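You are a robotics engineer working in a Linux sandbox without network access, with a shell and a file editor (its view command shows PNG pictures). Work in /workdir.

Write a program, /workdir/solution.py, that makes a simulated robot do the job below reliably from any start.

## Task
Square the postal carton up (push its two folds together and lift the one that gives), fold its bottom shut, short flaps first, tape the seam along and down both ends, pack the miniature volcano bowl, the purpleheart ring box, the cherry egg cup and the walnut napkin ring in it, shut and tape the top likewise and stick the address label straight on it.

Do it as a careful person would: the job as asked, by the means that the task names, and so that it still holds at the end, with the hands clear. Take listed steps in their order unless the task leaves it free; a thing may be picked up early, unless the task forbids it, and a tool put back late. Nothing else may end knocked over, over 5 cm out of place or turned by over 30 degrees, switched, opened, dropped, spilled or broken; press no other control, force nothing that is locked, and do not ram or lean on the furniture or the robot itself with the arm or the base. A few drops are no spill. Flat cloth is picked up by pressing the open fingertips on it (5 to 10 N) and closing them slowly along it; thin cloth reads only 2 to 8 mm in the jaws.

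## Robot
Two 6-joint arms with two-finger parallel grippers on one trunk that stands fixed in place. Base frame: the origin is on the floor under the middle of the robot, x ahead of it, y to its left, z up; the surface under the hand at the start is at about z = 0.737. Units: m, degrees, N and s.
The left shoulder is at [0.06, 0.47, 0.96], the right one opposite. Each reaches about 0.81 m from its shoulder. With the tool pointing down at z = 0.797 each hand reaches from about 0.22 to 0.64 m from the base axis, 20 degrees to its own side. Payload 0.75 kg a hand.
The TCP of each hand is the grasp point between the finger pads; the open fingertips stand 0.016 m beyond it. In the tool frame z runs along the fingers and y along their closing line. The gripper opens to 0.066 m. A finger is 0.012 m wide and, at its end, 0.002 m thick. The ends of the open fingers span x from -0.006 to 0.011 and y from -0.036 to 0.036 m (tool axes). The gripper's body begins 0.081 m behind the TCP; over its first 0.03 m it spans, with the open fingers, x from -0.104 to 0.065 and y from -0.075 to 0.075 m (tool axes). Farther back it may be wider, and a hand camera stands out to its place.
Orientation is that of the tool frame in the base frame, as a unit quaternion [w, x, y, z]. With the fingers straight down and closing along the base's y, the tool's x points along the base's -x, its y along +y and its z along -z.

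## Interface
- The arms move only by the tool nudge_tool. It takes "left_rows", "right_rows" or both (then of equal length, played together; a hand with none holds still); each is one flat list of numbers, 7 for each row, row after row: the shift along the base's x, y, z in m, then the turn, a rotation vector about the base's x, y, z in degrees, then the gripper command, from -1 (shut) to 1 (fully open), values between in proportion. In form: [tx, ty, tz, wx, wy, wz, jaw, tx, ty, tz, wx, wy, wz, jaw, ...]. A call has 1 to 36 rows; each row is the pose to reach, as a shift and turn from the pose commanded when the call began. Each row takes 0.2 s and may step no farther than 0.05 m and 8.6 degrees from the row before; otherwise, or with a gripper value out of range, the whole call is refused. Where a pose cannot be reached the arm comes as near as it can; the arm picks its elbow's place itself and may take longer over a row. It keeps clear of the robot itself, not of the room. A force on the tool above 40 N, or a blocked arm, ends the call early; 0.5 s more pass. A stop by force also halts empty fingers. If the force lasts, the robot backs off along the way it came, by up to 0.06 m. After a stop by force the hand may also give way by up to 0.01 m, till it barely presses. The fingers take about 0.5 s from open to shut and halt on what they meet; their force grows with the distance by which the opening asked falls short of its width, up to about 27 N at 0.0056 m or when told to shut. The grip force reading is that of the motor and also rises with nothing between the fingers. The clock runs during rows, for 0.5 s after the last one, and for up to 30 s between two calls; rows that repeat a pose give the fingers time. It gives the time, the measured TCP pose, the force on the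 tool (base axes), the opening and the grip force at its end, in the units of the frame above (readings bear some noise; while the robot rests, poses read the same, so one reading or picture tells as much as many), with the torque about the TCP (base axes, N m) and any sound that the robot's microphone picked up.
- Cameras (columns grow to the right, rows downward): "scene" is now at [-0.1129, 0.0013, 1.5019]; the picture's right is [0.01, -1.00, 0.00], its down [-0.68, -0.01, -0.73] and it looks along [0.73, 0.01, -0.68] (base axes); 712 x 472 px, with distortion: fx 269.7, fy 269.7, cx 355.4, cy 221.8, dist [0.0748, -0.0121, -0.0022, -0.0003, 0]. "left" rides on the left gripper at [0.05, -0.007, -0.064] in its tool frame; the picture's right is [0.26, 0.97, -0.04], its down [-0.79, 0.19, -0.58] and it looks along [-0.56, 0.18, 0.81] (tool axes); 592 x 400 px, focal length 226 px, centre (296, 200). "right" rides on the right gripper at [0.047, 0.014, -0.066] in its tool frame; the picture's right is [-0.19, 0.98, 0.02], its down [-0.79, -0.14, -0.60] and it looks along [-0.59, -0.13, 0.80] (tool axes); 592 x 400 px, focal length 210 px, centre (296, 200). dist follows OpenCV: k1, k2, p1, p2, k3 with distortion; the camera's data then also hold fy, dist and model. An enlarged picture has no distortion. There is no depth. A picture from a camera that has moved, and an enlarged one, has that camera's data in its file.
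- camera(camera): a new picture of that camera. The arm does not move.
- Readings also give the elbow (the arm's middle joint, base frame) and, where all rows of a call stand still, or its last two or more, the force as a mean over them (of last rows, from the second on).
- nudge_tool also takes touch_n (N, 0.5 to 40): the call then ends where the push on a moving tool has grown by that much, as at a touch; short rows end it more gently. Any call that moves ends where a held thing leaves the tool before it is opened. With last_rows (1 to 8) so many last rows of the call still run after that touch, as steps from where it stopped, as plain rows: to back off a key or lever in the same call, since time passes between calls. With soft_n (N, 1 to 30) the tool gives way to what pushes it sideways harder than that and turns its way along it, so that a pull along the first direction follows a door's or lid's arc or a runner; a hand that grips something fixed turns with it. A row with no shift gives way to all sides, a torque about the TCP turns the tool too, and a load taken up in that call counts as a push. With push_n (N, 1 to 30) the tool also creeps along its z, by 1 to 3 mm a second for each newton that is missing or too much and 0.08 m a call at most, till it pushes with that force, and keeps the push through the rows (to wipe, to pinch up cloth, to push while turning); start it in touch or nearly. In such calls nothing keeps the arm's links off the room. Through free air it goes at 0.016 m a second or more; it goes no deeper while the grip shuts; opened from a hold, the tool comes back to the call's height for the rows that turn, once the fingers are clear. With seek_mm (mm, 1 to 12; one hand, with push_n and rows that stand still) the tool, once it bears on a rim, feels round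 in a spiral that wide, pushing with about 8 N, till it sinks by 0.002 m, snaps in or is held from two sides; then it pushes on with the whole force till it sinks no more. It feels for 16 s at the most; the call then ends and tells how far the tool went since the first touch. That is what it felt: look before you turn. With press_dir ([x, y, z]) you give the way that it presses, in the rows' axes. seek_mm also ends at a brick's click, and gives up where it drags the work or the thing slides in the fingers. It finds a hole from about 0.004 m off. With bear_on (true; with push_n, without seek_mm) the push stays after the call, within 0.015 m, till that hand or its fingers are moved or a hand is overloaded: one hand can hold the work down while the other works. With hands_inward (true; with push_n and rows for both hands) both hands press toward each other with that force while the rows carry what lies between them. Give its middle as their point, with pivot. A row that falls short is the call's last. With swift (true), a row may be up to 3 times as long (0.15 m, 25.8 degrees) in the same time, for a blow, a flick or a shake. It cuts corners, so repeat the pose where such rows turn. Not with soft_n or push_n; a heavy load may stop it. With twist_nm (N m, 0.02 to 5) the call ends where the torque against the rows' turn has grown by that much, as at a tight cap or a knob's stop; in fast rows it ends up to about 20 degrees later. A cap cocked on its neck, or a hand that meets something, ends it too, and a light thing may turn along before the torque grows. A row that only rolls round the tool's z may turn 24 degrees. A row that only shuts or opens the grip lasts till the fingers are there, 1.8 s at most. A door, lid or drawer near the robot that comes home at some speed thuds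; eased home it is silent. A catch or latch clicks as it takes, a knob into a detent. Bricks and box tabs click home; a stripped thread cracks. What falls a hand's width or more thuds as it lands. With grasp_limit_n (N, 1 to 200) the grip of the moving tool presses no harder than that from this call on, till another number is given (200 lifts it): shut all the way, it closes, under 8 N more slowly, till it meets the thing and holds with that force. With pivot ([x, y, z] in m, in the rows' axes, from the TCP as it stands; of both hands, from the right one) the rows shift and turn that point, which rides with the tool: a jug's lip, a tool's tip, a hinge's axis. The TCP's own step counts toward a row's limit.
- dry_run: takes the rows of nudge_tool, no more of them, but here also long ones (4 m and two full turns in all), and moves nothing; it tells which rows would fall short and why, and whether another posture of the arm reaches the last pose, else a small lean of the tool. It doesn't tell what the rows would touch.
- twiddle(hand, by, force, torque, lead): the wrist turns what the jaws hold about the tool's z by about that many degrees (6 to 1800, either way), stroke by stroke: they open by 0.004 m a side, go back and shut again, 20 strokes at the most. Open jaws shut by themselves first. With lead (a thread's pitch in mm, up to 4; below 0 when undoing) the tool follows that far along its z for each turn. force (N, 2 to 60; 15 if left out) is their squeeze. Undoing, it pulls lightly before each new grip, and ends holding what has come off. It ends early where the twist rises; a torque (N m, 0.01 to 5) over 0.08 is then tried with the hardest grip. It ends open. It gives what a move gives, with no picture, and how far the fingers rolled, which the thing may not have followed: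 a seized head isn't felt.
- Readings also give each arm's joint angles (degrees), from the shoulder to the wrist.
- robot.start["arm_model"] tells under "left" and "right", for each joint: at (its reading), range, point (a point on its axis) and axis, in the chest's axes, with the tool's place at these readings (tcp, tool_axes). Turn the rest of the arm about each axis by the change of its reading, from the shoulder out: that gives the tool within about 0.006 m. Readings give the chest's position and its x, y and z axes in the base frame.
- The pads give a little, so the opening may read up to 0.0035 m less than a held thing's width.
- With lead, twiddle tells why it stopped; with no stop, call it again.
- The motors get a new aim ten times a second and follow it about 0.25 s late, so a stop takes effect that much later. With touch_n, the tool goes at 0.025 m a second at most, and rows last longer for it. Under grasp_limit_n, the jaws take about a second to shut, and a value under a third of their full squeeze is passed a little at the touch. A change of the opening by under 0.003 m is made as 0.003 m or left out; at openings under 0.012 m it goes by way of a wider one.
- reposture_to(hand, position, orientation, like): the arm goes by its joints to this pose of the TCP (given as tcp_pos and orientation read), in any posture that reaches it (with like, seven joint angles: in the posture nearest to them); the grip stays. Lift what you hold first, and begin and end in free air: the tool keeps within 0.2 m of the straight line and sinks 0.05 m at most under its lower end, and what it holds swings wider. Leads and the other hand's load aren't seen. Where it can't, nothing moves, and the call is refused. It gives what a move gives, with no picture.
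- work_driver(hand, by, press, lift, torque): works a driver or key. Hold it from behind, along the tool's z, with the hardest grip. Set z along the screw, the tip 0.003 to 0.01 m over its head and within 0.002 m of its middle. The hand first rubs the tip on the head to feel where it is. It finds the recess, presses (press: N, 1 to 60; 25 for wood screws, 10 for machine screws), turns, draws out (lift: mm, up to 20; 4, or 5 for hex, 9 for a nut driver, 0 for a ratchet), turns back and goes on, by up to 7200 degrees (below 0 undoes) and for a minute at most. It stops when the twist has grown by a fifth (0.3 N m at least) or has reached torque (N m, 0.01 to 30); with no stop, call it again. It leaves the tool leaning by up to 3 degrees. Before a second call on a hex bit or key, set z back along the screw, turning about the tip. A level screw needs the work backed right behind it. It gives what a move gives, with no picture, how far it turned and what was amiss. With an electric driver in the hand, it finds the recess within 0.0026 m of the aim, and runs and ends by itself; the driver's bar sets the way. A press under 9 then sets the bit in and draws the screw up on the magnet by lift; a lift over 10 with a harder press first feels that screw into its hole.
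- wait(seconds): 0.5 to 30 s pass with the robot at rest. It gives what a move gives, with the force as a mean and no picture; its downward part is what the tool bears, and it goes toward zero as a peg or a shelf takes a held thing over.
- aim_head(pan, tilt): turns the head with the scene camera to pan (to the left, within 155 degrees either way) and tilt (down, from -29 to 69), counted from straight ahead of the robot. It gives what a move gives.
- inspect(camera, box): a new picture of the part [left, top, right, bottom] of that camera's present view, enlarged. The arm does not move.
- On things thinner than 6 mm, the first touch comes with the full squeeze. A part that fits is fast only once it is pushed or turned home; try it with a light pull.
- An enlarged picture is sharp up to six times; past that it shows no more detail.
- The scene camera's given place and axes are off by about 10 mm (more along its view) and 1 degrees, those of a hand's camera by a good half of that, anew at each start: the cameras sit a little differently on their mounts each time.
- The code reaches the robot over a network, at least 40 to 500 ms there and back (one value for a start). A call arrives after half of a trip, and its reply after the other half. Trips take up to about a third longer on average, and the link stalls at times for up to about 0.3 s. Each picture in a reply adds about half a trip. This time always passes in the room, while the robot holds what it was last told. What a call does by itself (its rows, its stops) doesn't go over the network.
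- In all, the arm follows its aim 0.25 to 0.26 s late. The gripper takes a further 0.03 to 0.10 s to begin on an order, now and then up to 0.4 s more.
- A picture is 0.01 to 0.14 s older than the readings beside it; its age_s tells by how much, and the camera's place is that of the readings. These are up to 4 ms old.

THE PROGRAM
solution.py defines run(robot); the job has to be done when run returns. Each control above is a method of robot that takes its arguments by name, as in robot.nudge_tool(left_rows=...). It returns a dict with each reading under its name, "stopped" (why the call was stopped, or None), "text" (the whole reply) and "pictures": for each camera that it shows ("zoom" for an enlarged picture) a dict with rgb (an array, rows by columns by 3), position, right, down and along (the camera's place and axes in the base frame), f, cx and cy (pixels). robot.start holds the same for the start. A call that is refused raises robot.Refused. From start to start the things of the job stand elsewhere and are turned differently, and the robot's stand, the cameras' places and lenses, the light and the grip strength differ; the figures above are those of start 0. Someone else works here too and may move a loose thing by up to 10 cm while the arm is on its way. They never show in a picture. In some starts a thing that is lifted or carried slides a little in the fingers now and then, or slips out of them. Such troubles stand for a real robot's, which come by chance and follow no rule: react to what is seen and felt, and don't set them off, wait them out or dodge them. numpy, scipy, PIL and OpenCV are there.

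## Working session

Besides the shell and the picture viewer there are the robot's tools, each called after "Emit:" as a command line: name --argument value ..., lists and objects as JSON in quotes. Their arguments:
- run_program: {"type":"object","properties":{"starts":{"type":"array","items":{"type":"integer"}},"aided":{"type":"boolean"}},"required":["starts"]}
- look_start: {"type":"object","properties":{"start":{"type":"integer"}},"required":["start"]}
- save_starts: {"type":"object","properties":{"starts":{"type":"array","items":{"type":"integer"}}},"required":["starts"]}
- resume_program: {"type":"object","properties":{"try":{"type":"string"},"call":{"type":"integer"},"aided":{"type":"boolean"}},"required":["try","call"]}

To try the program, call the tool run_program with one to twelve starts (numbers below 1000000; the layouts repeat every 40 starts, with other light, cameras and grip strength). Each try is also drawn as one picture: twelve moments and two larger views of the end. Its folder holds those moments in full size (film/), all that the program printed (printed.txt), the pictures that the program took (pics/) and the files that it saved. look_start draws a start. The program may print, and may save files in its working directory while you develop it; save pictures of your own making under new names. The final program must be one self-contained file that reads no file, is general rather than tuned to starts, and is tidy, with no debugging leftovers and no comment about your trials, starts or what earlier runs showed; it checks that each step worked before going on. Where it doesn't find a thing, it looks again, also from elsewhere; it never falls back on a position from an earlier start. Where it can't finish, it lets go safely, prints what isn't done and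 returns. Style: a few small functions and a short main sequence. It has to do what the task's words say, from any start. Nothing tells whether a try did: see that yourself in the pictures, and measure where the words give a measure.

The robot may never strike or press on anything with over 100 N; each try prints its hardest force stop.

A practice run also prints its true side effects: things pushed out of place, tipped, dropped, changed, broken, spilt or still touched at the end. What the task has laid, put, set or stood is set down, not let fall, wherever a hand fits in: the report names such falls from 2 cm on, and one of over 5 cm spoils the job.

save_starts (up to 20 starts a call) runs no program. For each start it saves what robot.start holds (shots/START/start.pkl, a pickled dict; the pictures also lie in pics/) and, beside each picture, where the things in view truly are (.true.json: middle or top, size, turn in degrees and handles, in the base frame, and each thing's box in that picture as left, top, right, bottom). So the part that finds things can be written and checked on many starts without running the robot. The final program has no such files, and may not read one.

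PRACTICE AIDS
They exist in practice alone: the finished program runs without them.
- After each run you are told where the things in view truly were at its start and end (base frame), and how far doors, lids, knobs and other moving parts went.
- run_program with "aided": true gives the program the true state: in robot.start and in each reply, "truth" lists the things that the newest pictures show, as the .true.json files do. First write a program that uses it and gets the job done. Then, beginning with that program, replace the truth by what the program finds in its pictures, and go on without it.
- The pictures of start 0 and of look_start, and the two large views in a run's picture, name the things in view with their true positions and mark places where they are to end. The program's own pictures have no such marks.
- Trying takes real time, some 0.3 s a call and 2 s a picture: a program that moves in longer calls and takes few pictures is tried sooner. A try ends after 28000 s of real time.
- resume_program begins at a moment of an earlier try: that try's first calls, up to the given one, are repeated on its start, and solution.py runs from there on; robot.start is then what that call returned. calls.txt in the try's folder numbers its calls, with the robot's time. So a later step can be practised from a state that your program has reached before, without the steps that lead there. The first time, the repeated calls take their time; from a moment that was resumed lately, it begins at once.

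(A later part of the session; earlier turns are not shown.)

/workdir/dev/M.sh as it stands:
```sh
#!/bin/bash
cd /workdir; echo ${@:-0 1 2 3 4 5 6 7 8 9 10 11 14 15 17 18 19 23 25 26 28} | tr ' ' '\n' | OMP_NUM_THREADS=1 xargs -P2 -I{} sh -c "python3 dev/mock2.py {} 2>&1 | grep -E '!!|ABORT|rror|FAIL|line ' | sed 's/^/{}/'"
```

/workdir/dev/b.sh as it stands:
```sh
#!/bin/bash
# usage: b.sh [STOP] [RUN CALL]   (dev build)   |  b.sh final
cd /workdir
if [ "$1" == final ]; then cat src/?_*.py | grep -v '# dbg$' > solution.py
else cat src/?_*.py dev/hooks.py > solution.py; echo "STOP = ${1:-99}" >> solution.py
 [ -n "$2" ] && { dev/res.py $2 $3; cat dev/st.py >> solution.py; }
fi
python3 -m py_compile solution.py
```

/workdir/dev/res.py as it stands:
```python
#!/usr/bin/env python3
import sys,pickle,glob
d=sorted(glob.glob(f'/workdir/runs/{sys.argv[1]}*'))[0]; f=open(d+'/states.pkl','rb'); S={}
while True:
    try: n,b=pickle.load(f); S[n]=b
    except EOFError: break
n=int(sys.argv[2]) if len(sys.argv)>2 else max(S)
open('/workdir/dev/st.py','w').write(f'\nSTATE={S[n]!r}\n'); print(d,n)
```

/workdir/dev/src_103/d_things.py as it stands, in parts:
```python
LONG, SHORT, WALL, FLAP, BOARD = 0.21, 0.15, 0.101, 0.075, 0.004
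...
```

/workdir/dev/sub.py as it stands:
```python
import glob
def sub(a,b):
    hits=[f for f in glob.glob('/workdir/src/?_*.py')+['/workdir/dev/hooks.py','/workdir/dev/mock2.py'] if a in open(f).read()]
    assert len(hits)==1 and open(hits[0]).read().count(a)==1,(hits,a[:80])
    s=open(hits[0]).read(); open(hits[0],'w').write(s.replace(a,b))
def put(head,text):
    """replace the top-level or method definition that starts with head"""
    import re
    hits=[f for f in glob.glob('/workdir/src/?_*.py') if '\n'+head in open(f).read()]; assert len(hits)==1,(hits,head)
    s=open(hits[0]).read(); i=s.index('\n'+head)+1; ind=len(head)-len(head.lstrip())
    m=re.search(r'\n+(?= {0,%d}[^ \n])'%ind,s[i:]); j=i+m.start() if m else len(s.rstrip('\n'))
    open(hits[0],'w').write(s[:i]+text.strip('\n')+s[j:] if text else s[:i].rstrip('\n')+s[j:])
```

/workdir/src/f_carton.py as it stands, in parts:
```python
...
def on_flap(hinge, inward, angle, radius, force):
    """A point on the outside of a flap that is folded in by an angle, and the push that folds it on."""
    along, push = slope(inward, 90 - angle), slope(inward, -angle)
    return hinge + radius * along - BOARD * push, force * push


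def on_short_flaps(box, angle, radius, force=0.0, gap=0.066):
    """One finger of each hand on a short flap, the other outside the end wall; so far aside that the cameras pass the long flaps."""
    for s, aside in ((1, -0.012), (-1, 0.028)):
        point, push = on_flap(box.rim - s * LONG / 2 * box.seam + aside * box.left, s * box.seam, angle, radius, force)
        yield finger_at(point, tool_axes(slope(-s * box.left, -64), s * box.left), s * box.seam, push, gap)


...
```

View /workdir/pics/m.png

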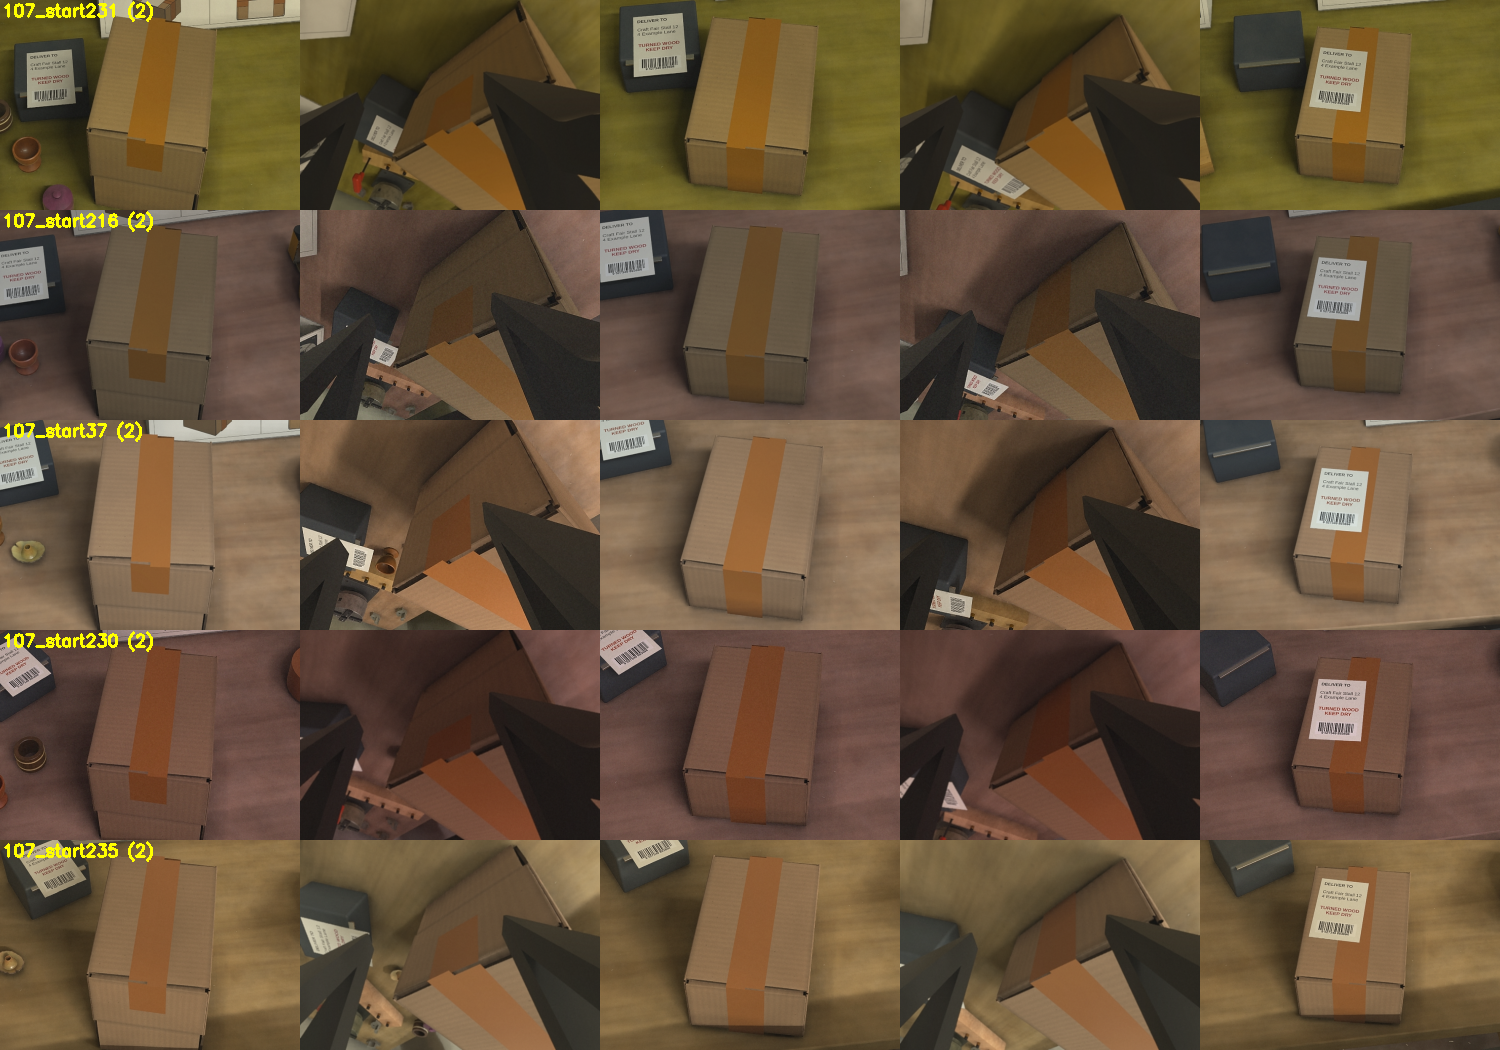

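```bash
cd /workdir/dev; python3 - <<'E'
from sub import *
sub("""    for s, aside in ((1, -0.012), (-1, 0.028)):
        point, push = on_flap(box.rim - s * LONG / 2 * box.seam + aside * box.left, s * box.seam, angle, radius, force)
""","""    for s, aside, fold in ((1, -0.012, box.flaps[3]), (-1, 0.028, box.flaps[1])):
        point, push = on_flap(box.rim - s * LONG / 2 * box.seam + aside * box.left, s * box.seam, angle, radius, force * (angle > fold - 10))
""")
E
cd ..; dev/b.sh; dev/M.sh 0 37
```

```text
(no output)
```

Emit:
run_program --starts '[237,204,208,217,218,224,225,227,232,233,234,236]' --aided true

```text
start 237: the program ran to its end; ended at 1423 s after 746 calls; force stops 0; side effects: none; picture: runs/111_start237/film.png
truly, at the start (base frame, m): postal carton middle [0.436, -0.135, 0.736], turned -83.0 degrees; miniature volcano bowl middle [0.504, 0.003, 0.746], turned -122.0 degrees; postal carton inside top [0.392, -0.14, 0.813], turned -83.0 degrees; purpleheart ring box middle [0.324, 0.14, 0.756], turned 10.0 degrees; cherry egg cup middle [0.514, 0.127, 0.756], turned 144.0 degrees; walnut napkin ring middle [0.384, 0.031, 0.751], turned -77.0 degrees; address label middle [0.606, 0.074, 0.81], turned -84.0 degrees; postal carton left bottom flap middle [0.349, -0.115, 0.743], turned to 0.0 degrees (shut 90.0, open 0.0); postal carton front bottom flap middle [0.348, -0.145, 0.736], turned to 0.0 degrees (shut 90.0, open 0.0); postal carton left wall middle [0.433, -0.105, 0.743], turned to 2.0 degrees (shut 90.0, open 0.0); postal carton back bottom flap middle [0.366, -0.294, 0.745], turned to 0.0 degrees (shut 90.0, open 0.0); postal carton back wall middle [0.454, -0.284, 0.745], turned to 178.0 degrees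 (shut 90.0, open 0.0); postal carton left top flap middle [0.517, -0.095, 0.743], turned to 0.0 degrees (shut 90.0, open 0.0); postal carton front top flap middle [0.525, -0.124, 0.736], turned to 0.0 degrees (shut 90.0, open 0.0); jaw screw middle [0.446, 0.222, 0.768], turned 178.0 degrees; postal carton back top flap middle [0.542, -0.273, 0.745], turned to 0.0 degrees (shut 90.0, open 0.0)
truly, at the end (base frame, m): postal carton middle [0.428, -0.055, 0.787], turned -20.0 degrees; miniature volcano bowl middle [0.366, -0.084, 0.753], turned -72.0 degrees; postal carton inside top [0.402, -0.127, 0.742], turned -20.0 degrees; purpleheart ring box middle [0.43, -0.099, 0.762], turned -13.0 degrees; cherry egg cup middle [0.383, -0.151, 0.76], turned -78.0 degrees; walnut napkin ring middle [0.435, -0.181, 0.758], turned 140.0 degrees; address label middle [0.414, -0.1, 0.839], turned -109.0 degrees; dovetail jaw middle [0.377, 0.424, 0.748], turned 7.0 degrees; dovetail jaw middle [0.442, 0.542, 0.748], turned 24.0 degrees; red tape gun middle [0.461, -0.454, 0.763], turned -15.0 degrees; dovetail jaw middle [0.53, 0.49, 0.748], turned 96.0 degrees; postal carton back top flap middle [0.392, -0.165, 0.837], turned to 90.2 degrees (shut 90.0, open 0.0); postal carton back wall middle [0.379, -0.201, 0.787], turned to 91.1 degrees (shut 90.0, open 0.0); postal carton right top flap middle [0.468, -0.152, 0.834], turned to 90.0 degrees (shut 90.0, open 0.0); dovetail jaw middle [0.578, 0.573, 0.748], turned 104.0 degrees; screw rack middle [0.538, 0.22, 0.753], turned -92.0 degrees
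truly, parts that move: postal carton left bottom flap turns from 90 (shut) to 0 (open) degrees: 0 at the start, 0 to 154.9 on the way, 89.7 at the end; postal carton front bottom flap turns from 90 (shut) to 0 (open) degrees: 0 at the start, -0.4 to 90.5 on the way, 90 at the end; postal carton left wall turns from 90 (shut) to 0 (open) degrees: 2 at the start, 2 to 135 on the way, 88.9 at the end; postal carton back bottom flap turns from 90 (shut) to 0 (open) degrees: 0 at the start, -9.6 to 90.5 on the way, 90 at the end; postal carton back wall turns from 90 (shut) to 0 (open) degrees: 178 at the start, 45 to 178 on the way, 91.1 at the end; postal carton left top flap turns from 90 (shut) to 0 (open) degrees: 0 at the start, 0 to 151.4 on the way, 90 at the end; postal carton front top flap turns from 90 (shut) to 0 (open) degrees: 0 at the start, -37.9 to 90.3 on the way, 90.3 at the end; postal carton back top flap turns from 90 (shut) to 0 (open) degrees: 0 at the start, -45.6 to 90.3 on the way, 90.2 at the end

start 204: the program ran to its end; ended at 1359 s after 674 calls; force stops 0; side effects: none; picture: runs/111_start204/film.png
truly, at the start (base frame, m): postal carton middle [0.36, -0.157, 0.742], turned -87.0 degrees; miniature volcano bowl middle [0.427, 0.125, 0.752], turned -98.0 degrees; postal carton inside top [0.316, -0.159, 0.819], turned -87.0 degrees; purpleheart ring box middle [0.455, 0.047, 0.762], turned -19.0 degrees; cherry egg cup middle [0.503, 0.148, 0.759], turned 61.0 degrees; walnut napkin ring middle [0.312, -0.008, 0.757], turned 141.0 degrees; address label middle [0.61, 0.07, 0.816], turned -100.0 degrees; jaw screw middle [0.39, 0.246, 0.775], turned -177.0 degrees; jaw screw middle [0.436, 0.248, 0.775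], turned -177.0 degrees; postal carton back top flap middle [0.457, -0.302, 0.752], turned to 0.0 degrees (shut 90.0, open 0.0); postal carton back wall middle [0.368, -0.307, 0.752], turned to 178.0 degrees (shut 90.0, open 0.0); screw rack middle [0.482, 0.251, 0.759], turned -87.0 degrees; postal carton back bottom flap middle [0.28, -0.312, 0.752], turned to 0.0 degrees (shut 90.0, open 0.0); postal carton front top flap middle [0.449, -0.152, 0.742], turned to 0.0 degrees (shut 90.0, open 0.0); red tape gun middle [0.507, -0.475, 0.77], turned -1.0 degrees; red hex key middle [0.581, 0.257, 0.798], turned -87.0 degrees
truly, at the end (base frame, m): postal carton middle [0.436, -0.02, 0.793], turned -19.0 degrees; miniature volcano bowl middle [0.377, -0.048, 0.759], turned -83.0 degrees; postal carton inside top [0.411, -0.093, 0.749], turned -19.0 degrees; purpleheart ring box middle [0.437, -0.065, 0.767], turned -42.0 degrees; cherry egg cup middle [0.39, -0.114, 0.765], turned -166.0 degrees; walnut napkin ring middle [0.447, -0.141, 0.764], turned -12.0 degrees; address label middle [0.424, -0.064, 0.846], turned -108.0 degrees; dovetail jaw middle [0.339, 0.509, 0.754], turned 47.0 degrees; dovetail jaw middle [0.423, 0.479, 0.754], turned -16.0 degrees; jaw screw middle [0.39, 0.246, 0.775], turned -177.0 degrees; jaw screw middle [0.436, 0.248, 0.775], turned -177.0 degrees; dovetail jaw middle [0.48, 0.595, 0.754], turned 109.0 degrees; red tape gun middle [0.508, -0.459, 0.77], turned 6.0 degrees; screw rack middle [0.482, 0.251, 0.759], turned -87.0 degrees; red hex key middle [0.581, 0.257, 0.798], turned -87.0 degrees; postal carton back top flap middle [0.401, -0.13, 0.844], turned to 90.1 degrees (shut 90.0, open 0.0)
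truly, parts that move: postal carton back top flap turns from 90 (shut) to 0 (open) degrees: 0 at the start, -47.2 to 90.3 on the way, 90.1 at the end; postal carton back wall turns from 90 (shut) to 0 (open) degrees: 178 at the start, 45 to 178 on the way, 91.1 at the end; postal carton back bottom flap turns from 90 (shut) to 0 (open) degrees: 0 at the start, -10.2 to 90.5 on the way, 90 at the end; postal carton front top flap turns from 90 (shut) to 0 (open) degrees: 0 at the start, -37.5 to 90.3 on the way, 90.3 at the end; postal carton left wall turns from 90 (shut) to 0 (open) degrees: 2 at the start, 2 to 135 on the way, 88.9 at the end; postal carton left bottom flap turns from 90 (shut) to 0 (open) degrees: 0 at the start, 0 to 155.8 on the way, 89.7 at the end; postal carton left top flap turns from 90 (shut) to 0 (open) degrees: 0 at the start, 0 to 153.5 on the way, 90.1 at the end; postal carton front bottom flap turns from 90 (shut) to 0 (open) degrees: 0 at the start, -0.1 to 90.5 on the way, 90 at the end

start 208: the program ran to its end; ended at 1537 s after 766 calls; force stops 0; side effects: none; picture: runs/111_start208/film.png
truly, at the start (base frame, m): postal carton middle [0.426, -0.071, 0.74], turned -60.0 degrees; miniature volcano bowl middle [0.369, 0.162, 0.749], turned -44.0 degrees; postal carton inside top [0.388, -0.094, 0.817], turned -60.0 degrees; purpleheart ring box middle [0.399, 0.244, 0.758], turned -89.0 degrees; cherry egg cup middle [0.306, 0.091, 0.758], turned -13.0 degrees; walnut napkin ring middle [0.281, 0.194, 0.754], turned 80.0 degrees; address label middle [0.526, 0.18, 0.814], turned -66.0 degrees; red hex key middle [0.493, 0.303, 0.796], turned -99.0 degrees; jaw screw middle [0.394, 0.318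, 0.773], turned 172.0 degrees; jaw screw middle [0.44, 0.311, 0.773], turned 172.0 degrees; jaw screw middle [0.349, 0.325, 0.773], turned 172.0 degrees; jaw screw middle [0.303, 0.331, 0.773], turned 172.0 degrees; screw rack middle [0.394, 0.318, 0.757], turned -98.0 degrees; label feeder middle [0.55, 0.191, 0.776], turned -66.0 degrees; postal carton left bottom flap middle [0.338, -0.088, 0.747], turned to 0.0 degrees (shut 90.0, open 0.0); postal carton front bottom flap middle [0.35, -0.116, 0.74], turned to 0.0 degrees (shut 90.0, open 0.0)
truly, at the end (base frame, m): postal carton middle [0.432, -0.015, 0.791], turned -16.0 degrees; miniature volcano bowl middle [0.376, -0.047, 0.756], turned -88.0 degrees; postal carton inside top [0.412, -0.089, 0.746], turned -16.0 degrees; purpleheart ring box middle [0.438, -0.059, 0.764], turned -114.0 degrees; cherry egg cup middle [0.395, -0.113, 0.764], turned 80.0 degrees; walnut napkin ring middle [0.451, -0.135, 0.762], turned -60.0 degrees; address label middle [0.423, -0.061, 0.843], turned -104.0 degrees; jaw screw middle [0.303, 0.331, 0.773], turned 172.0 degrees; jaw screw middle [0.349, 0.325, 0.773], turned 172.0 degrees; jaw screw middle [0.394, 0.318, 0.773], turned 172.0 degrees; red hex key middle [0.493, 0.303, 0.796], turned -99.0 degrees; dovetail jaw middle [0.323, 0.579, 0.752], turned -24.0 degrees; screw rack middle [0.394, 0.318, 0.757], turned -98.0 degrees; dovetail jaw middle [0.316, 0.653, 0.752], turned 70.0 degrees; dovetail jaw middle [0.406, 0.705, 0.752], turned 102.0 degrees; red tape gun middle [0.551, -0.4, 0.768], turned -1.0 degrees
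truly, parts that move: postal carton left bottom flap turns from 90 (shut) to 0 (open) degrees: 0 at the start, 0 to 155.1 on the way, 89.7 at the end; postal carton front bottom flap turns from 90 (shut) to 0 (open) degrees: 0 at the start, -1.3 to 90.5 on the way, 90 at the end; postal carton left wall turns from 90 (shut) to 0 (open) degrees: 2 at the start, 2 to 135 on the way, 88.7 at the end; postal carton left top flap turns from 90 (shut) to 0 (open) degrees: 0 at the start, 0 to 152.2 on the way, 90 at the end; postal carton front top flap turns from 90 (shut) to 0 (open) degrees: 0 at the start, -39.4 to 90.3 on the way, 90.3 at the end; postal carton back top flap turns from 90 (shut) to 0 (open) degrees: 0 at the start, -44.1 to 90.3 on the way, 90.1 at the end; postal carton back wall turns from 90 (shut) to 0 (open) degrees: 178 at the start, 45 to 178 on the way, 91.3 at the end; postal carton back bottom flap turns from 90 (shut) to 0 (open) degrees: 0 at the start, -10.4 to 90.5 on the way, 90 at the end

start 217: the program ran to its end; ended at 1380 s after 744 calls; force stops 0; side effects: none; picture: runs/111_start217/film.png
truly, at the start (base frame, m): postal carton middle [0.456, -0.076, 0.74], turned -92.0 degrees; miniature volcano bowl middle [0.431, 0.151, 0.749], turned 29.0 degrees; postal carton inside top [0.411, -0.074, 0.817], turned -92.0 degrees; purpleheart ring box middle [0.341, 0.177, 0.759], turned -123.0 degrees; cherry egg cup middle [0.443, 0.22, 0.759], turned 172.0 degrees; walnut napkin ring middle [0.312, 0.061, 0.755], turned -99.0 degrees; address label middle [0.548, 0.147, 0.814], turned -79.0 degrees; postal carton front bottom flap middle [0.367, -0.072, 0.74], turned to 0.0 degrees (shut 90.0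, open 0.0); postal carton left bottom flap middle [0.372, -0.042, 0.747], turned to 0.0 degrees (shut 90.0, open 0.0); postal carton back bottom flap middle [0.361, -0.222, 0.749], turned to 0.0 degrees (shut 90.0, open 0.0); jaw screw middle [0.38, 0.339, 0.772], turned 164.0 degrees; jaw screw middle [0.424, 0.326, 0.772], turned 164.0 degrees; jaw screw middle [0.468, 0.313, 0.772], turned 164.0 degrees; postal carton left wall middle [0.457, -0.046, 0.747], turned to 2.0 degrees (shut 90.0, open 0.0); red hex key middle [0.564, 0.285, 0.795], turned -106.0 degrees; postal carton back wall middle [0.45, -0.225, 0.749], turned to 178.0 degrees (shut 90.0, open 0.0)
truly, at the end (base frame, m): postal carton middle [0.427, -0.019, 0.791], turned -18.0 degrees; miniature volcano bowl middle [0.369, -0.048, 0.757], turned 109.0 degrees; postal carton inside top [0.403, -0.092, 0.746], turned -18.0 degrees; purpleheart ring box middle [0.434, -0.058, 0.765], turned -143.0 degrees; cherry egg cup middle [0.385, -0.114, 0.762], turned -54.0 degrees; walnut napkin ring middle [0.44, -0.137, 0.762], turned 101.0 degrees; address label middle [0.414, -0.064, 0.843], turned -108.0 degrees; jaw screw middle [0.38, 0.339, 0.772], turned 164.0 degrees; jaw screw middle [0.424, 0.326, 0.772], turned 164.0 degrees; dovetail jaw middle [0.373, 0.587, 0.752], turned 28.0 degrees; screw rack middle [0.468, 0.313, 0.757], turned -106.0 degrees; dovetail jaw middle [0.483, 0.587, 0.752], turned 154.0 degrees; red hex key middle [0.564, 0.285, 0.795], turned -106.0 degrees; dovetail jaw middle [0.326, 0.694, 0.752], turned 127.0 degrees; red tape gun middle [0.501, -0.425, 0.767], turned 16.0 degrees; postal carton back top flap middle [0.393, -0.129, 0.841], turned to 90.1 degrees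 (shut 90.0, open 0.0)
truly, parts that move: postal carton front bottom flap turns from 90 (shut) to 0 (open) degrees: 0 at the start, -1.4 to 90.5 on the way, 90 at the end; postal carton left bottom flap turns from 90 (shut) to 0 (open) degrees: 0 at the start, 0 to 153.1 on the way, 89.7 at the end; postal carton back bottom flap turns from 90 (shut) to 0 (open) degrees: 0 at the start, -11 to 90.5 on the way, 90 at the end; postal carton left wall turns from 90 (shut) to 0 (open) degrees: 2 at the start, 2 to 135 on the way, 89.1 at the end; postal carton back wall turns from 90 (shut) to 0 (open) degrees: 178 at the start, 45 to 178 on the way, 90.9 at the end; postal carton left top flap turns from 90 (shut) to 0 (open) degrees: 0 at the start, 0 to 151.4 on the way, 89.9 at the end; postal carton front top flap turns from 90 (shut) to 0 (open) degrees: 0 at the start, -36.7 to 90.3 on the way, 90.2 at the end; postal carton back top flap turns from 90 (shut) to 0 (open) degrees: 0 at the start, -45.9 to 90.3 on the way, 90.1 at the end

start 218: the program ran to its end; ended at 1550 s after 711 calls; force stops 0; side effects: none; picture: runs/111_start218/film.png
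truly, at the start (base frame, m): postal carton middle [0.412, -0.072, 0.746], turned -111.0 degrees; miniature volcano bowl middle [0.454, 0.081, 0.755], turned 130.0 degrees; postal carton inside top [0.37, -0.057, 0.822], turned -111.0 degrees; purpleheart ring box middle [0.403, 0.127, 0.764], turned -103.0 degrees; cherry egg cup middle [0.287, 0.081, 0.763], turned 120.0 degrees; walnut napkin ring middle [0.451, 0.211, 0.761], turned -16.0 degrees; address label middle [0.581, 0.16, 0.819], turned -106.0 degrees; jaw screw middle [0.414, 0.303, 0.778], turned -169.0 degrees; jaw screw middle [0.369, 0.294, 0.778], turned -169.0 degrees; jaw screw middle [0.459, 0.312, 0.778], turned -169.0 degrees; red hex key middle [0.557, 0.332, 0.801], turned -79.0 degrees; jaw screw middle [0.504, 0.321, 0.778], turned -169.0 degrees; screw rack middle [0.459, 0.312, 0.762], turned -79.0 degrees; postal carton back bottom flap middle [0.276, -0.181, 0.755], turned to 0.0 degrees (shut 90.0, open 0.0); postal carton back wall middle [0.359, -0.213, 0.755], turned to 178.0 degrees (shut 90.0, open 0.0); label feeder middle [0.606, 0.153, 0.781], turned -106.0 degrees
truly, at the end (base frame, m): postal carton middle [0.429, -0.054, 0.796], turned -22.0 degrees; miniature volcano bowl middle [0.368, -0.079, 0.762], turned 92.0 degrees; purpleheart ring box middle [0.431, -0.097, 0.77], turned -139.0 degrees; walnut napkin ring middle [0.437, -0.181, 0.768], turned -170.0 degrees; address label middle [0.415, -0.099, 0.849], turned -111.0 degrees; dovetail jaw middle [0.291, 0.53, 0.757], turned -14.0 degrees; jaw screw middle [0.369, 0.294, 0.778], turned -169.0 degrees; jaw screw middle [0.414, 0.303, 0.778], turned -169.0 degrees; jaw screw middle [0.459, 0.312, 0.778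], turned -169.0 degrees; red hex key middle [0.557, 0.332, 0.801], turned -79.0 degrees; screw rack middle [0.459, 0.312, 0.762], turned -79.0 degrees; jaw screw middle [0.504, 0.321, 0.778], turned -169.0 degrees; dovetail jaw middle [0.448, 0.609, 0.757], turned 44.0 degrees; dovetail jaw middle [0.363, 0.666, 0.757], turned 77.0 degrees; red tape gun middle [0.481, -0.445, 0.773], turned 7.0 degrees; postal carton back top flap middle [0.389, -0.162, 0.847], turned to 90.1 degrees (shut 90.0, open 0.0)
truly, parts that move: postal carton back bottom flap turns from 90 (shut) to 0 (open) degrees: 0 at the start, -9 to 90.5 on the way, 90 at the end; postal carton back wall turns from 90 (shut) to 0 (open) degrees: 178 at the start, 45 to 178 on the way, 91.1 at the end; postal carton left bottom flap turns from 90 (shut) to 0 (open) degrees: 0 at the start, 0 to 155.7 on the way, 89.7 at the end; postal carton front bottom flap turns from 90 (shut) to 0 (open) degrees: 0 at the start, -1.5 to 90.5 on the way, 90 at the end; postal carton left wall turns from 90 (shut) to 0 (open) degrees: 2 at the start, 2 to 135 on the way, 88.9 at the end; postal carton left top flap turns from 90 (shut) to 0 (open) degrees: 0 at the start, 0 to 152.2 on the way, 90.9 at the end; postal carton front top flap turns from 90 (shut) to 0 (open) degrees: 0 at the start, -31.8 to 90.4 on the way, 90.3 at the end; postal carton back top flap turns from 90 (shut) to 0 (open) degrees: 0 at the start, -38.2 to 90.3 on the way, 90.1 at the end

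start 224: the program ran to its end; ended at 1406 s after 732 calls; force stops 0; side effects: none; picture: runs/111_start224/film.png
truly, at the start (base frame, m): postal carton middle [0.425, -0.081, 0.742], turned -86.0 degrees; miniature volcano bowl middle [0.297, 0.186, 0.752], turned -162.0 degrees; postal carton inside top [0.381, -0.085, 0.819], turned -86.0 degrees; purpleheart ring box middle [0.415, 0.087, 0.761], turned -84.0 degrees; cherry egg cup middle [0.39, 0.168, 0.762], turned 65.0 degrees; walnut napkin ring middle [0.315, 0.06, 0.757], turned -36.0 degrees; address label middle [0.53, 0.127, 0.816], turned -86.0 degrees; postal carton left bottom flap middle [0.338, -0.058, 0.749], turned to 0.0 degrees (shut 90.0, open 0.0); postal carton front bottom flap middle [0.337, -0.088, 0.742], turned to 0.0 degrees (shut 90.0, open 0.0); postal carton left wall middle [0.423, -0.051, 0.749], turned to 2.0 degrees (shut 90.0, open 0.0); postal carton back bottom flap middle [0.348, -0.237, 0.752], turned to 0.0 degrees (shut 90.0, open 0.0); postal carton back wall middle [0.437, -0.231, 0.752], turned to 178.0 degrees (shut 90.0, open 0.0); jaw screw middle [0.328, 0.266, 0.775], turned -178.0 degrees; postal carton left top flap middle [0.508, -0.045, 0.749], turned to 0.0 degrees (shut 90.0, open 0.0); postal carton front top flap middle [0.514, -0.074, 0.742], turned to 0.0 degrees (shut 90.0, open 0.0); jaw screw middle [0.373, 0.268, 0.775], turned -178.0 degrees
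truly, at the end (base frame, m): postal carton middle [0.436, -0.053, 0.793], turned -21.0 degrees; miniature volcano bowl middle [0.378, -0.077, 0.759], turned -87.0 degrees; postal carton inside top [0.408, -0.124, 0.749], turned -21.0 degrees; purpleheart ring box middle [0.439, -0.094, 0.766], turned -58.0 degrees; cherry egg cup middle [0.389, -0.147, 0.767], turned -159.0 degrees; walnut napkin ring middle [0.444, -0.178, 0.764], turned -73.0 degrees; address label middle [0.42, -0.098, 0.846], turned -109.0 degrees; dovetail jaw middle [0.235, 0.504, 0.754], turned 43.0 degrees; jaw screw middle [0.328, 0.266, 0.775], turned -178.0 degrees; jaw screw middle [0.373, 0.268, 0.775], turned -178.0 degrees; dovetail jaw middle [0.249, 0.607, 0.754], turned 62.0 degrees; jaw screw middle [0.419, 0.27, 0.775], turned -178.0 degrees; red hex key middle [0.519, 0.277, 0.798], turned -88.0 degrees; dovetail jaw middle [0.375, 0.632, 0.754], turned 145.0 degrees; screw rack middle [0.419, 0.27, 0.759], turned -88.0 degrees; jaw screw middle [0.465, 0.272, 0.775], turned -178.0 degrees
truly, parts that move: postal carton left bottom flap turns from 90 (shut) to 0 (open) degrees: 0 at the start, 0 to 157.7 on the way, 89.7 at the end; postal carton front bottom flap turns from 90 (shut) to 0 (open) degrees: 0 at the start, -1.4 to 90.5 on the way, 90 at the end; postal carton left wall turns from 90 (shut) to 0 (open) degrees: 2 at the start, 2 to 135 on the way, 88.9 at the end; postal carton back bottom flap turns from 90 (shut) to 0 (open) degrees: 0 at the start, -10.8 to 90.5 on the way, 90 at the end; postal carton back wall turns from 90 (shut) to 0 (open) degrees: 178 at the start, 45 to 178 on the way, 91.1 at the end; postal carton left top flap turns from 90 (shut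) to 0 (open) degrees: 0 at the start, 0 to 154.8 on the way, 91.7 at the end; postal carton front top flap turns from 90 (shut) to 0 (open) degrees: 0 at the start, -36.9 to 90.4 on the way, 90.3 at the end; postal carton back top flap turns from 90 (shut) to 0 (open) degrees: 0 at the start, -43.8 to 90.4 on the way, 90.2 at the end

start 225: the program ran to its end; ended at 1407 s after 718 calls; force stops 0; side effects: none; picture: runs/111_start225/film.png
truly, at the start (base frame, m): postal carton middle [0.381, 0.011, 0.75], turned -80.0 degrees; miniature volcano bowl middle [0.296, 0.233, 0.758], turned 178.0 degrees; postal carton inside top [0.337, 0.003, 0.827], turned -80.0 degrees; purpleheart ring box middle [0.404, 0.201, 0.768], turned -165.0 degrees; cherry egg cup middle [0.262, 0.13, 0.769], turned -73.0 degrees; walnut napkin ring middle [0.36, 0.257, 0.765], turned -106.0 degrees; address label middle [0.517, 0.225, 0.823], turned -99.0 degrees; postal carton left wall middle [0.376, 0.041, 0.756], turned to 2.0 degrees (shut 90.0, open 0.0); postal carton left bottom flap middle [0.292, 0.026, 0.756], turned to 0.0 degrees (shut 90.0, open 0.0); postal carton front bottom flap middle [0.294, -0.005, 0.75], turned to 0.0 degrees (shut 90.0, open 0.0); postal carton back wall middle [0.407, -0.137, 0.759], turned to 178.0 degrees (shut 90.0, open 0.0); postal carton back bottom flap middle [0.32, -0.152, 0.759], turned to 0.0 degrees (shut 90.0, open 0.0); postal carton left top flap middle [0.46, 0.055, 0.756], turned to 0.0 degrees (shut 90.0, open 0.0); postal carton front top flap middle [0.469, 0.026, 0.75], turned to 0.0 degrees (shut 90.0, open 0.0); postal carton back top flap middle [0.495, -0.121, 0.759], turned to 0.0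 degrees (shut 90.0, open 0.0); jaw screw middle [0.324, 0.348, 0.782], turned -158.0 degrees
truly, at the end (base frame, m): postal carton middle [0.426, -0.053, 0.8], turned -18.0 degrees; miniature volcano bowl middle [0.366, -0.084, 0.766], turned 98.0 degrees; purpleheart ring box middle [0.43, -0.097, 0.773], turned 168.0 degrees; cherry egg cup middle [0.387, -0.144, 0.773], turned 62.0 degrees; walnut napkin ring middle [0.442, -0.175, 0.772], turned 90.0 degrees; address label middle [0.413, -0.096, 0.853], turned -109.0 degrees; jaw screw middle [0.324, 0.348, 0.782], turned -158.0 degrees; jaw screw middle [0.367, 0.365, 0.782], turned -158.0 degrees; red hex key middle [0.503, 0.419, 0.805], turned -68.0 degrees; screw rack middle [0.41, 0.382, 0.767], turned -68.0 degrees; dovetail jaw middle [0.333, 0.628, 0.762], turned 124.0 degrees; dovetail jaw middle [0.225, 0.624, 0.762], turned -33.0 degrees; dovetail jaw middle [0.248, 0.706, 0.762], turned 108.0 degrees; dovetail jaw middle [0.402, 0.689, 0.762], turned 54.0 degrees; red tape gun middle [0.512, -0.346, 0.777], turned -9.0 degrees; postal carton back top flap middle [0.392, -0.163, 0.851], turned to 90.2 degrees (shut 90.0, open 0.0)
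truly, parts that move: postal carton left wall turns from 90 (shut) to 0 (open) degrees: 2 at the start, 2 to 135 on the way, 88.9 at the end; postal carton left bottom flap turns from 90 (shut) to 0 (open) degrees: 0 at the start, 0 to 154.7 on the way, 89.7 at the end; postal carton front bottom flap turns from 90 (shut) to 0 (open) degrees: 0 at the start, -1 to 90.6 on the way, 90 at the end; postal carton back wall turns from 90 (shut) to 0 (open) degrees: 178 at the start, 45 to 178 on the way, 91.1 at the end; postal carton back bottom flap turns from 90 (shut) to 0 (open) degrees: 0 at the start, -9.1 to 90.6 on the way, 90 at the end; postal carton left top flap turns from 90 (shut) to 0 (open) degrees: 0 at the start, 0 to 154.1 on the way, 91.1 at the end; postal carton front top flap turns from 90 (shut) to 0 (open) degrees: 0 at the start, -39 to 90.4 on the way, 90.3 at the end; postal carton back top flap turns from 90 (shut) to 0 (open) degrees: 0 at the start, -47.8 to 90.4 on the way, 90.2 at the end

start 227: the program ran to its end; ended at 1550 s after 816 calls; force stops 0; side effects: none; picture: runs/111_start227/film.png
truly, at the start (base frame, m): postal carton middle [0.42, -0.103, 0.734], turned -95.0 degrees; miniature volcano bowl middle [0.348, 0.106, 0.743], turned -146.0 degrees; postal carton inside top [0.375, -0.1, 0.811], turned -95.0 degrees; purpleheart ring box middle [0.434, 0.042, 0.754], turned -15.0 degrees; cherry egg cup middle [0.304, 0.237, 0.754], turned -153.0 degrees; walnut napkin ring middle [0.399, 0.215, 0.749], turned 86.0 degrees; address label middle [0.581, 0.118, 0.807], turned -111.0 degrees; red hex key middle [0.566, 0.254, 0.789], turned -119.0 degrees; jaw screw middle [0.438, 0.325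, 0.766], turned 151.0 degrees; jaw screw middle [0.398, 0.348, 0.766], turned 151.0 degrees; jaw screw middle [0.479, 0.303, 0.766], turned 151.0 degrees; postal carton back bottom flap middle [0.319, -0.246, 0.743], turned to 0.0 degrees (shut 90.0, open 0.0); postal carton front bottom flap middle [0.331, -0.096, 0.734], turned to 0.0 degrees (shut 90.0, open 0.0); postal carton left bottom flap middle [0.338, -0.067, 0.741], turned to 0.0 degrees (shut 90.0, open 0.0); screw rack middle [0.479, 0.303, 0.751], turned -119.0 degrees; postal carton back wall middle [0.408, -0.253, 0.743], turned to 178.0 degrees (shut 90.0, open 0.0)
truly, at the end (base frame, m): postal carton middle [0.427, -0.051, 0.785], turned -21.0 degrees; miniature volcano bowl middle [0.367, -0.079, 0.75], turned -71.0 degrees; postal carton inside top [0.399, -0.123, 0.74], turned -21.0 degrees; purpleheart ring box middle [0.423, -0.097, 0.759], turned -36.0 degrees; cherry egg cup middle [0.384, -0.141, 0.757], turned -22.0 degrees; walnut napkin ring middle [0.434, -0.174, 0.757], turned -63.0 degrees; address label middle [0.412, -0.097, 0.837], turned -110.0 degrees; jaw screw middle [0.398, 0.348, 0.766], turned 151.0 degrees; jaw screw middle [0.438, 0.325, 0.766], turned 151.0 degrees; dovetail jaw middle [0.332, 0.598, 0.746], turned -19.0 degrees; jaw screw middle [0.479, 0.303, 0.766], turned 151.0 degrees; dovetail jaw middle [0.452, 0.615, 0.746], turned 58.0 degrees; screw rack middle [0.479, 0.303, 0.751], turned -119.0 degrees; dovetail jaw middle [0.313, 0.673, 0.746], turned 95.0 degrees; red tape gun middle [0.445, -0.445, 0.761], turned 10.0 degrees; red hex key middle [0.566, 0.254, 0.789], turned -119.0 degrees
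truly, parts that move: postal carton back bottom flap turns from 90 (shut) to 0 (open) degrees: 0 at the start, -13.6 to 90.5 on the way, 90 at the end; postal carton front bottom flap turns from 90 (shut) to 0 (open) degrees: 0 at the start, -0.4 to 90.5 on the way, 90 at the end; postal carton left bottom flap turns from 90 (shut) to 0 (open) degrees: 0 at the start, 0 to 153.6 on the way, 89.7 at the end; postal carton back wall turns from 90 (shut) to 0 (open) degrees: 178 at the start, 45 to 178 on the way, 91.5 at the end; postal carton left wall turns from 90 (shut) to 0 (open) degrees: 2 at the start, 2 to 135 on the way, 88.5 at the end; postal carton left top flap turns from 90 (shut) to 0 (open) degrees: 0 at the start, 0 to 151 on the way, 90 at the end; postal carton front top flap turns from 90 (shut) to 0 (open) degrees: 0 at the start, -38.3 to 90.3 on the way, 90.3 at the end; postal carton back top flap turns from 90 (shut) to 0 (open) degrees: 0 at the start, -46.6 to 90.3 on the way, 90.2 at the end

start 232: the program ran to its end; ended at 1368 s after 743 calls; force stops 1, the hardest at 43 N; side effects: none; picture: runs/111_start232/film.png
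truly, at the start (base frame, m): postal carton middle [0.387, -0.12, 0.736], turned -85.0 degrees; miniature volcano bowl middle [0.354, 0.169, 0.744], turned 24.0 degrees; postal carton inside top [0.343, -0.124, 0.813], turned -85.0 degrees; purpleheart ring box middle [0.426, 0.078, 0.755], turned -48.0 degrees; cherry egg cup middle [0.573, -0.07, 0.753], turned 69.0 degrees; walnut napkin ring middle [0.308, 0.082, 0.751], turned -1.0 degrees; address label middle [0.549, 0.115, 0.809], turned -99.0 degrees; postal carton back wall middle [0.401, -0.269, 0.745], turned to 178.0 degrees (shut 90.0, open 0.0); postal carton back top flap middle [0.489, -0.261, 0.745], turned to 0.0 degrees (shut 90.0, open 0.0); postal carton back bottom flap middle [0.312, -0.277, 0.745], turned to 0.0 degrees (shut 90.0, open 0.0); postal carton left wall middle [0.385, -0.09, 0.743], turned to 2.0 degrees (shut 90.0, open 0.0); postal carton front top flap middle [0.476, -0.112, 0.736], turned to 0.0 degrees (shut 90.0, open 0.0); postal carton front bottom flap middle [0.299, -0.128, 0.736], turned to 0.0 degrees (shut 90.0, open 0.0); postal carton left top flap middle [0.469, -0.083, 0.743], turned to 0.0 degrees (shut 90.0, open 0.0); postal carton left bottom flap middle [0.3, -0.098, 0.743], turned to 0.0 degrees (shut 90.0, open 0.0); red tape gun middle [0.452, -0.437, 0.763], turned -30.0 degrees
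truly, at the end (base frame, m): postal carton middle [0.435, -0.019, 0.787], turned -18.0 degrees; miniature volcano bowl middle [0.377, -0.051, 0.752], turned 109.0 degrees; postal carton inside top [0.411, -0.092, 0.742], turned -18.0 degrees; purpleheart ring box middle [0.434, -0.067, 0.761], turned -74.0 degrees; cherry egg cup middle [0.391, -0.117, 0.758], turned -25.0 degrees; walnut napkin ring middle [0.447, -0.144, 0.758], turned -67.0 degrees; address label middle [0.549, 0.115, 0.809], turned -99.0 degrees; dovetail jaw middle [0.28, 0.531, 0.748], turned 25.0 degrees; dovetail jaw middle [0.404, 0.546, 0.748], turned 51.0 degrees; dovetail jaw middle [0.308, 0.607, 0.748], turned 47.0 degrees; red hex key middle [0.534, 0.281, 0.791], turned -87.0 degrees; screw rack middle [0.435, 0.276, 0.753], turned -87.0 degrees; red tape gun middle [0.443, -0.44, 0.763], turned -35.0 degrees; dovetail jaw middle [0.491, 0.631, 0.748], turned 90.0 degrees; postal carton back top flap middle [0.399, -0.137, 0.861], turned to 52.3 degrees (shut 90.0, open 0.0)
truly, parts that move: postal carton back wall turns from 90 (shut) to 0 (open) degrees: 178 at the start, 45 to 178 on the way, 91.1 at the end; postal carton back top flap turns from 90 (shut) to 0 (open) degrees: 0 at the start, -46.5 to 90.3 on the way, 52.3 at the end; postal carton back bottom flap turns from 90 (shut) to 0 (open) degrees: 0 at the start, -11.3 to 90.4 on the way, 90.1 at the end; postal carton left wall turns from 90 (shut) to 0 (open) degrees: 2 at the start, 2 to 135 on the way, 88.9 at the end; postal carton front top flap turns from 90 (shut) to 0 (open) degrees: 0 at the start, -44.1 to 90.3 on the way, 52.4 at the end; postal carton front bottom flap turns from 90 (shut) to 0 (open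) degrees: 0 at the start, -1.4 to 90.4 on the way, 90.1 at the end; postal carton left top flap turns from 90 (shut) to 0 (open) degrees: 0 at the start, 0 to 153.4 on the way, 89 at the end; postal carton left bottom flap turns from 90 (shut) to 0 (open) degrees: 0 at the start, 0 to 149 on the way, 89.8 at the end

start 233: the program ran to its end; ended at 1398 s after 741 calls; force stops 0; side effects: none; picture: runs/111_start233/film.png
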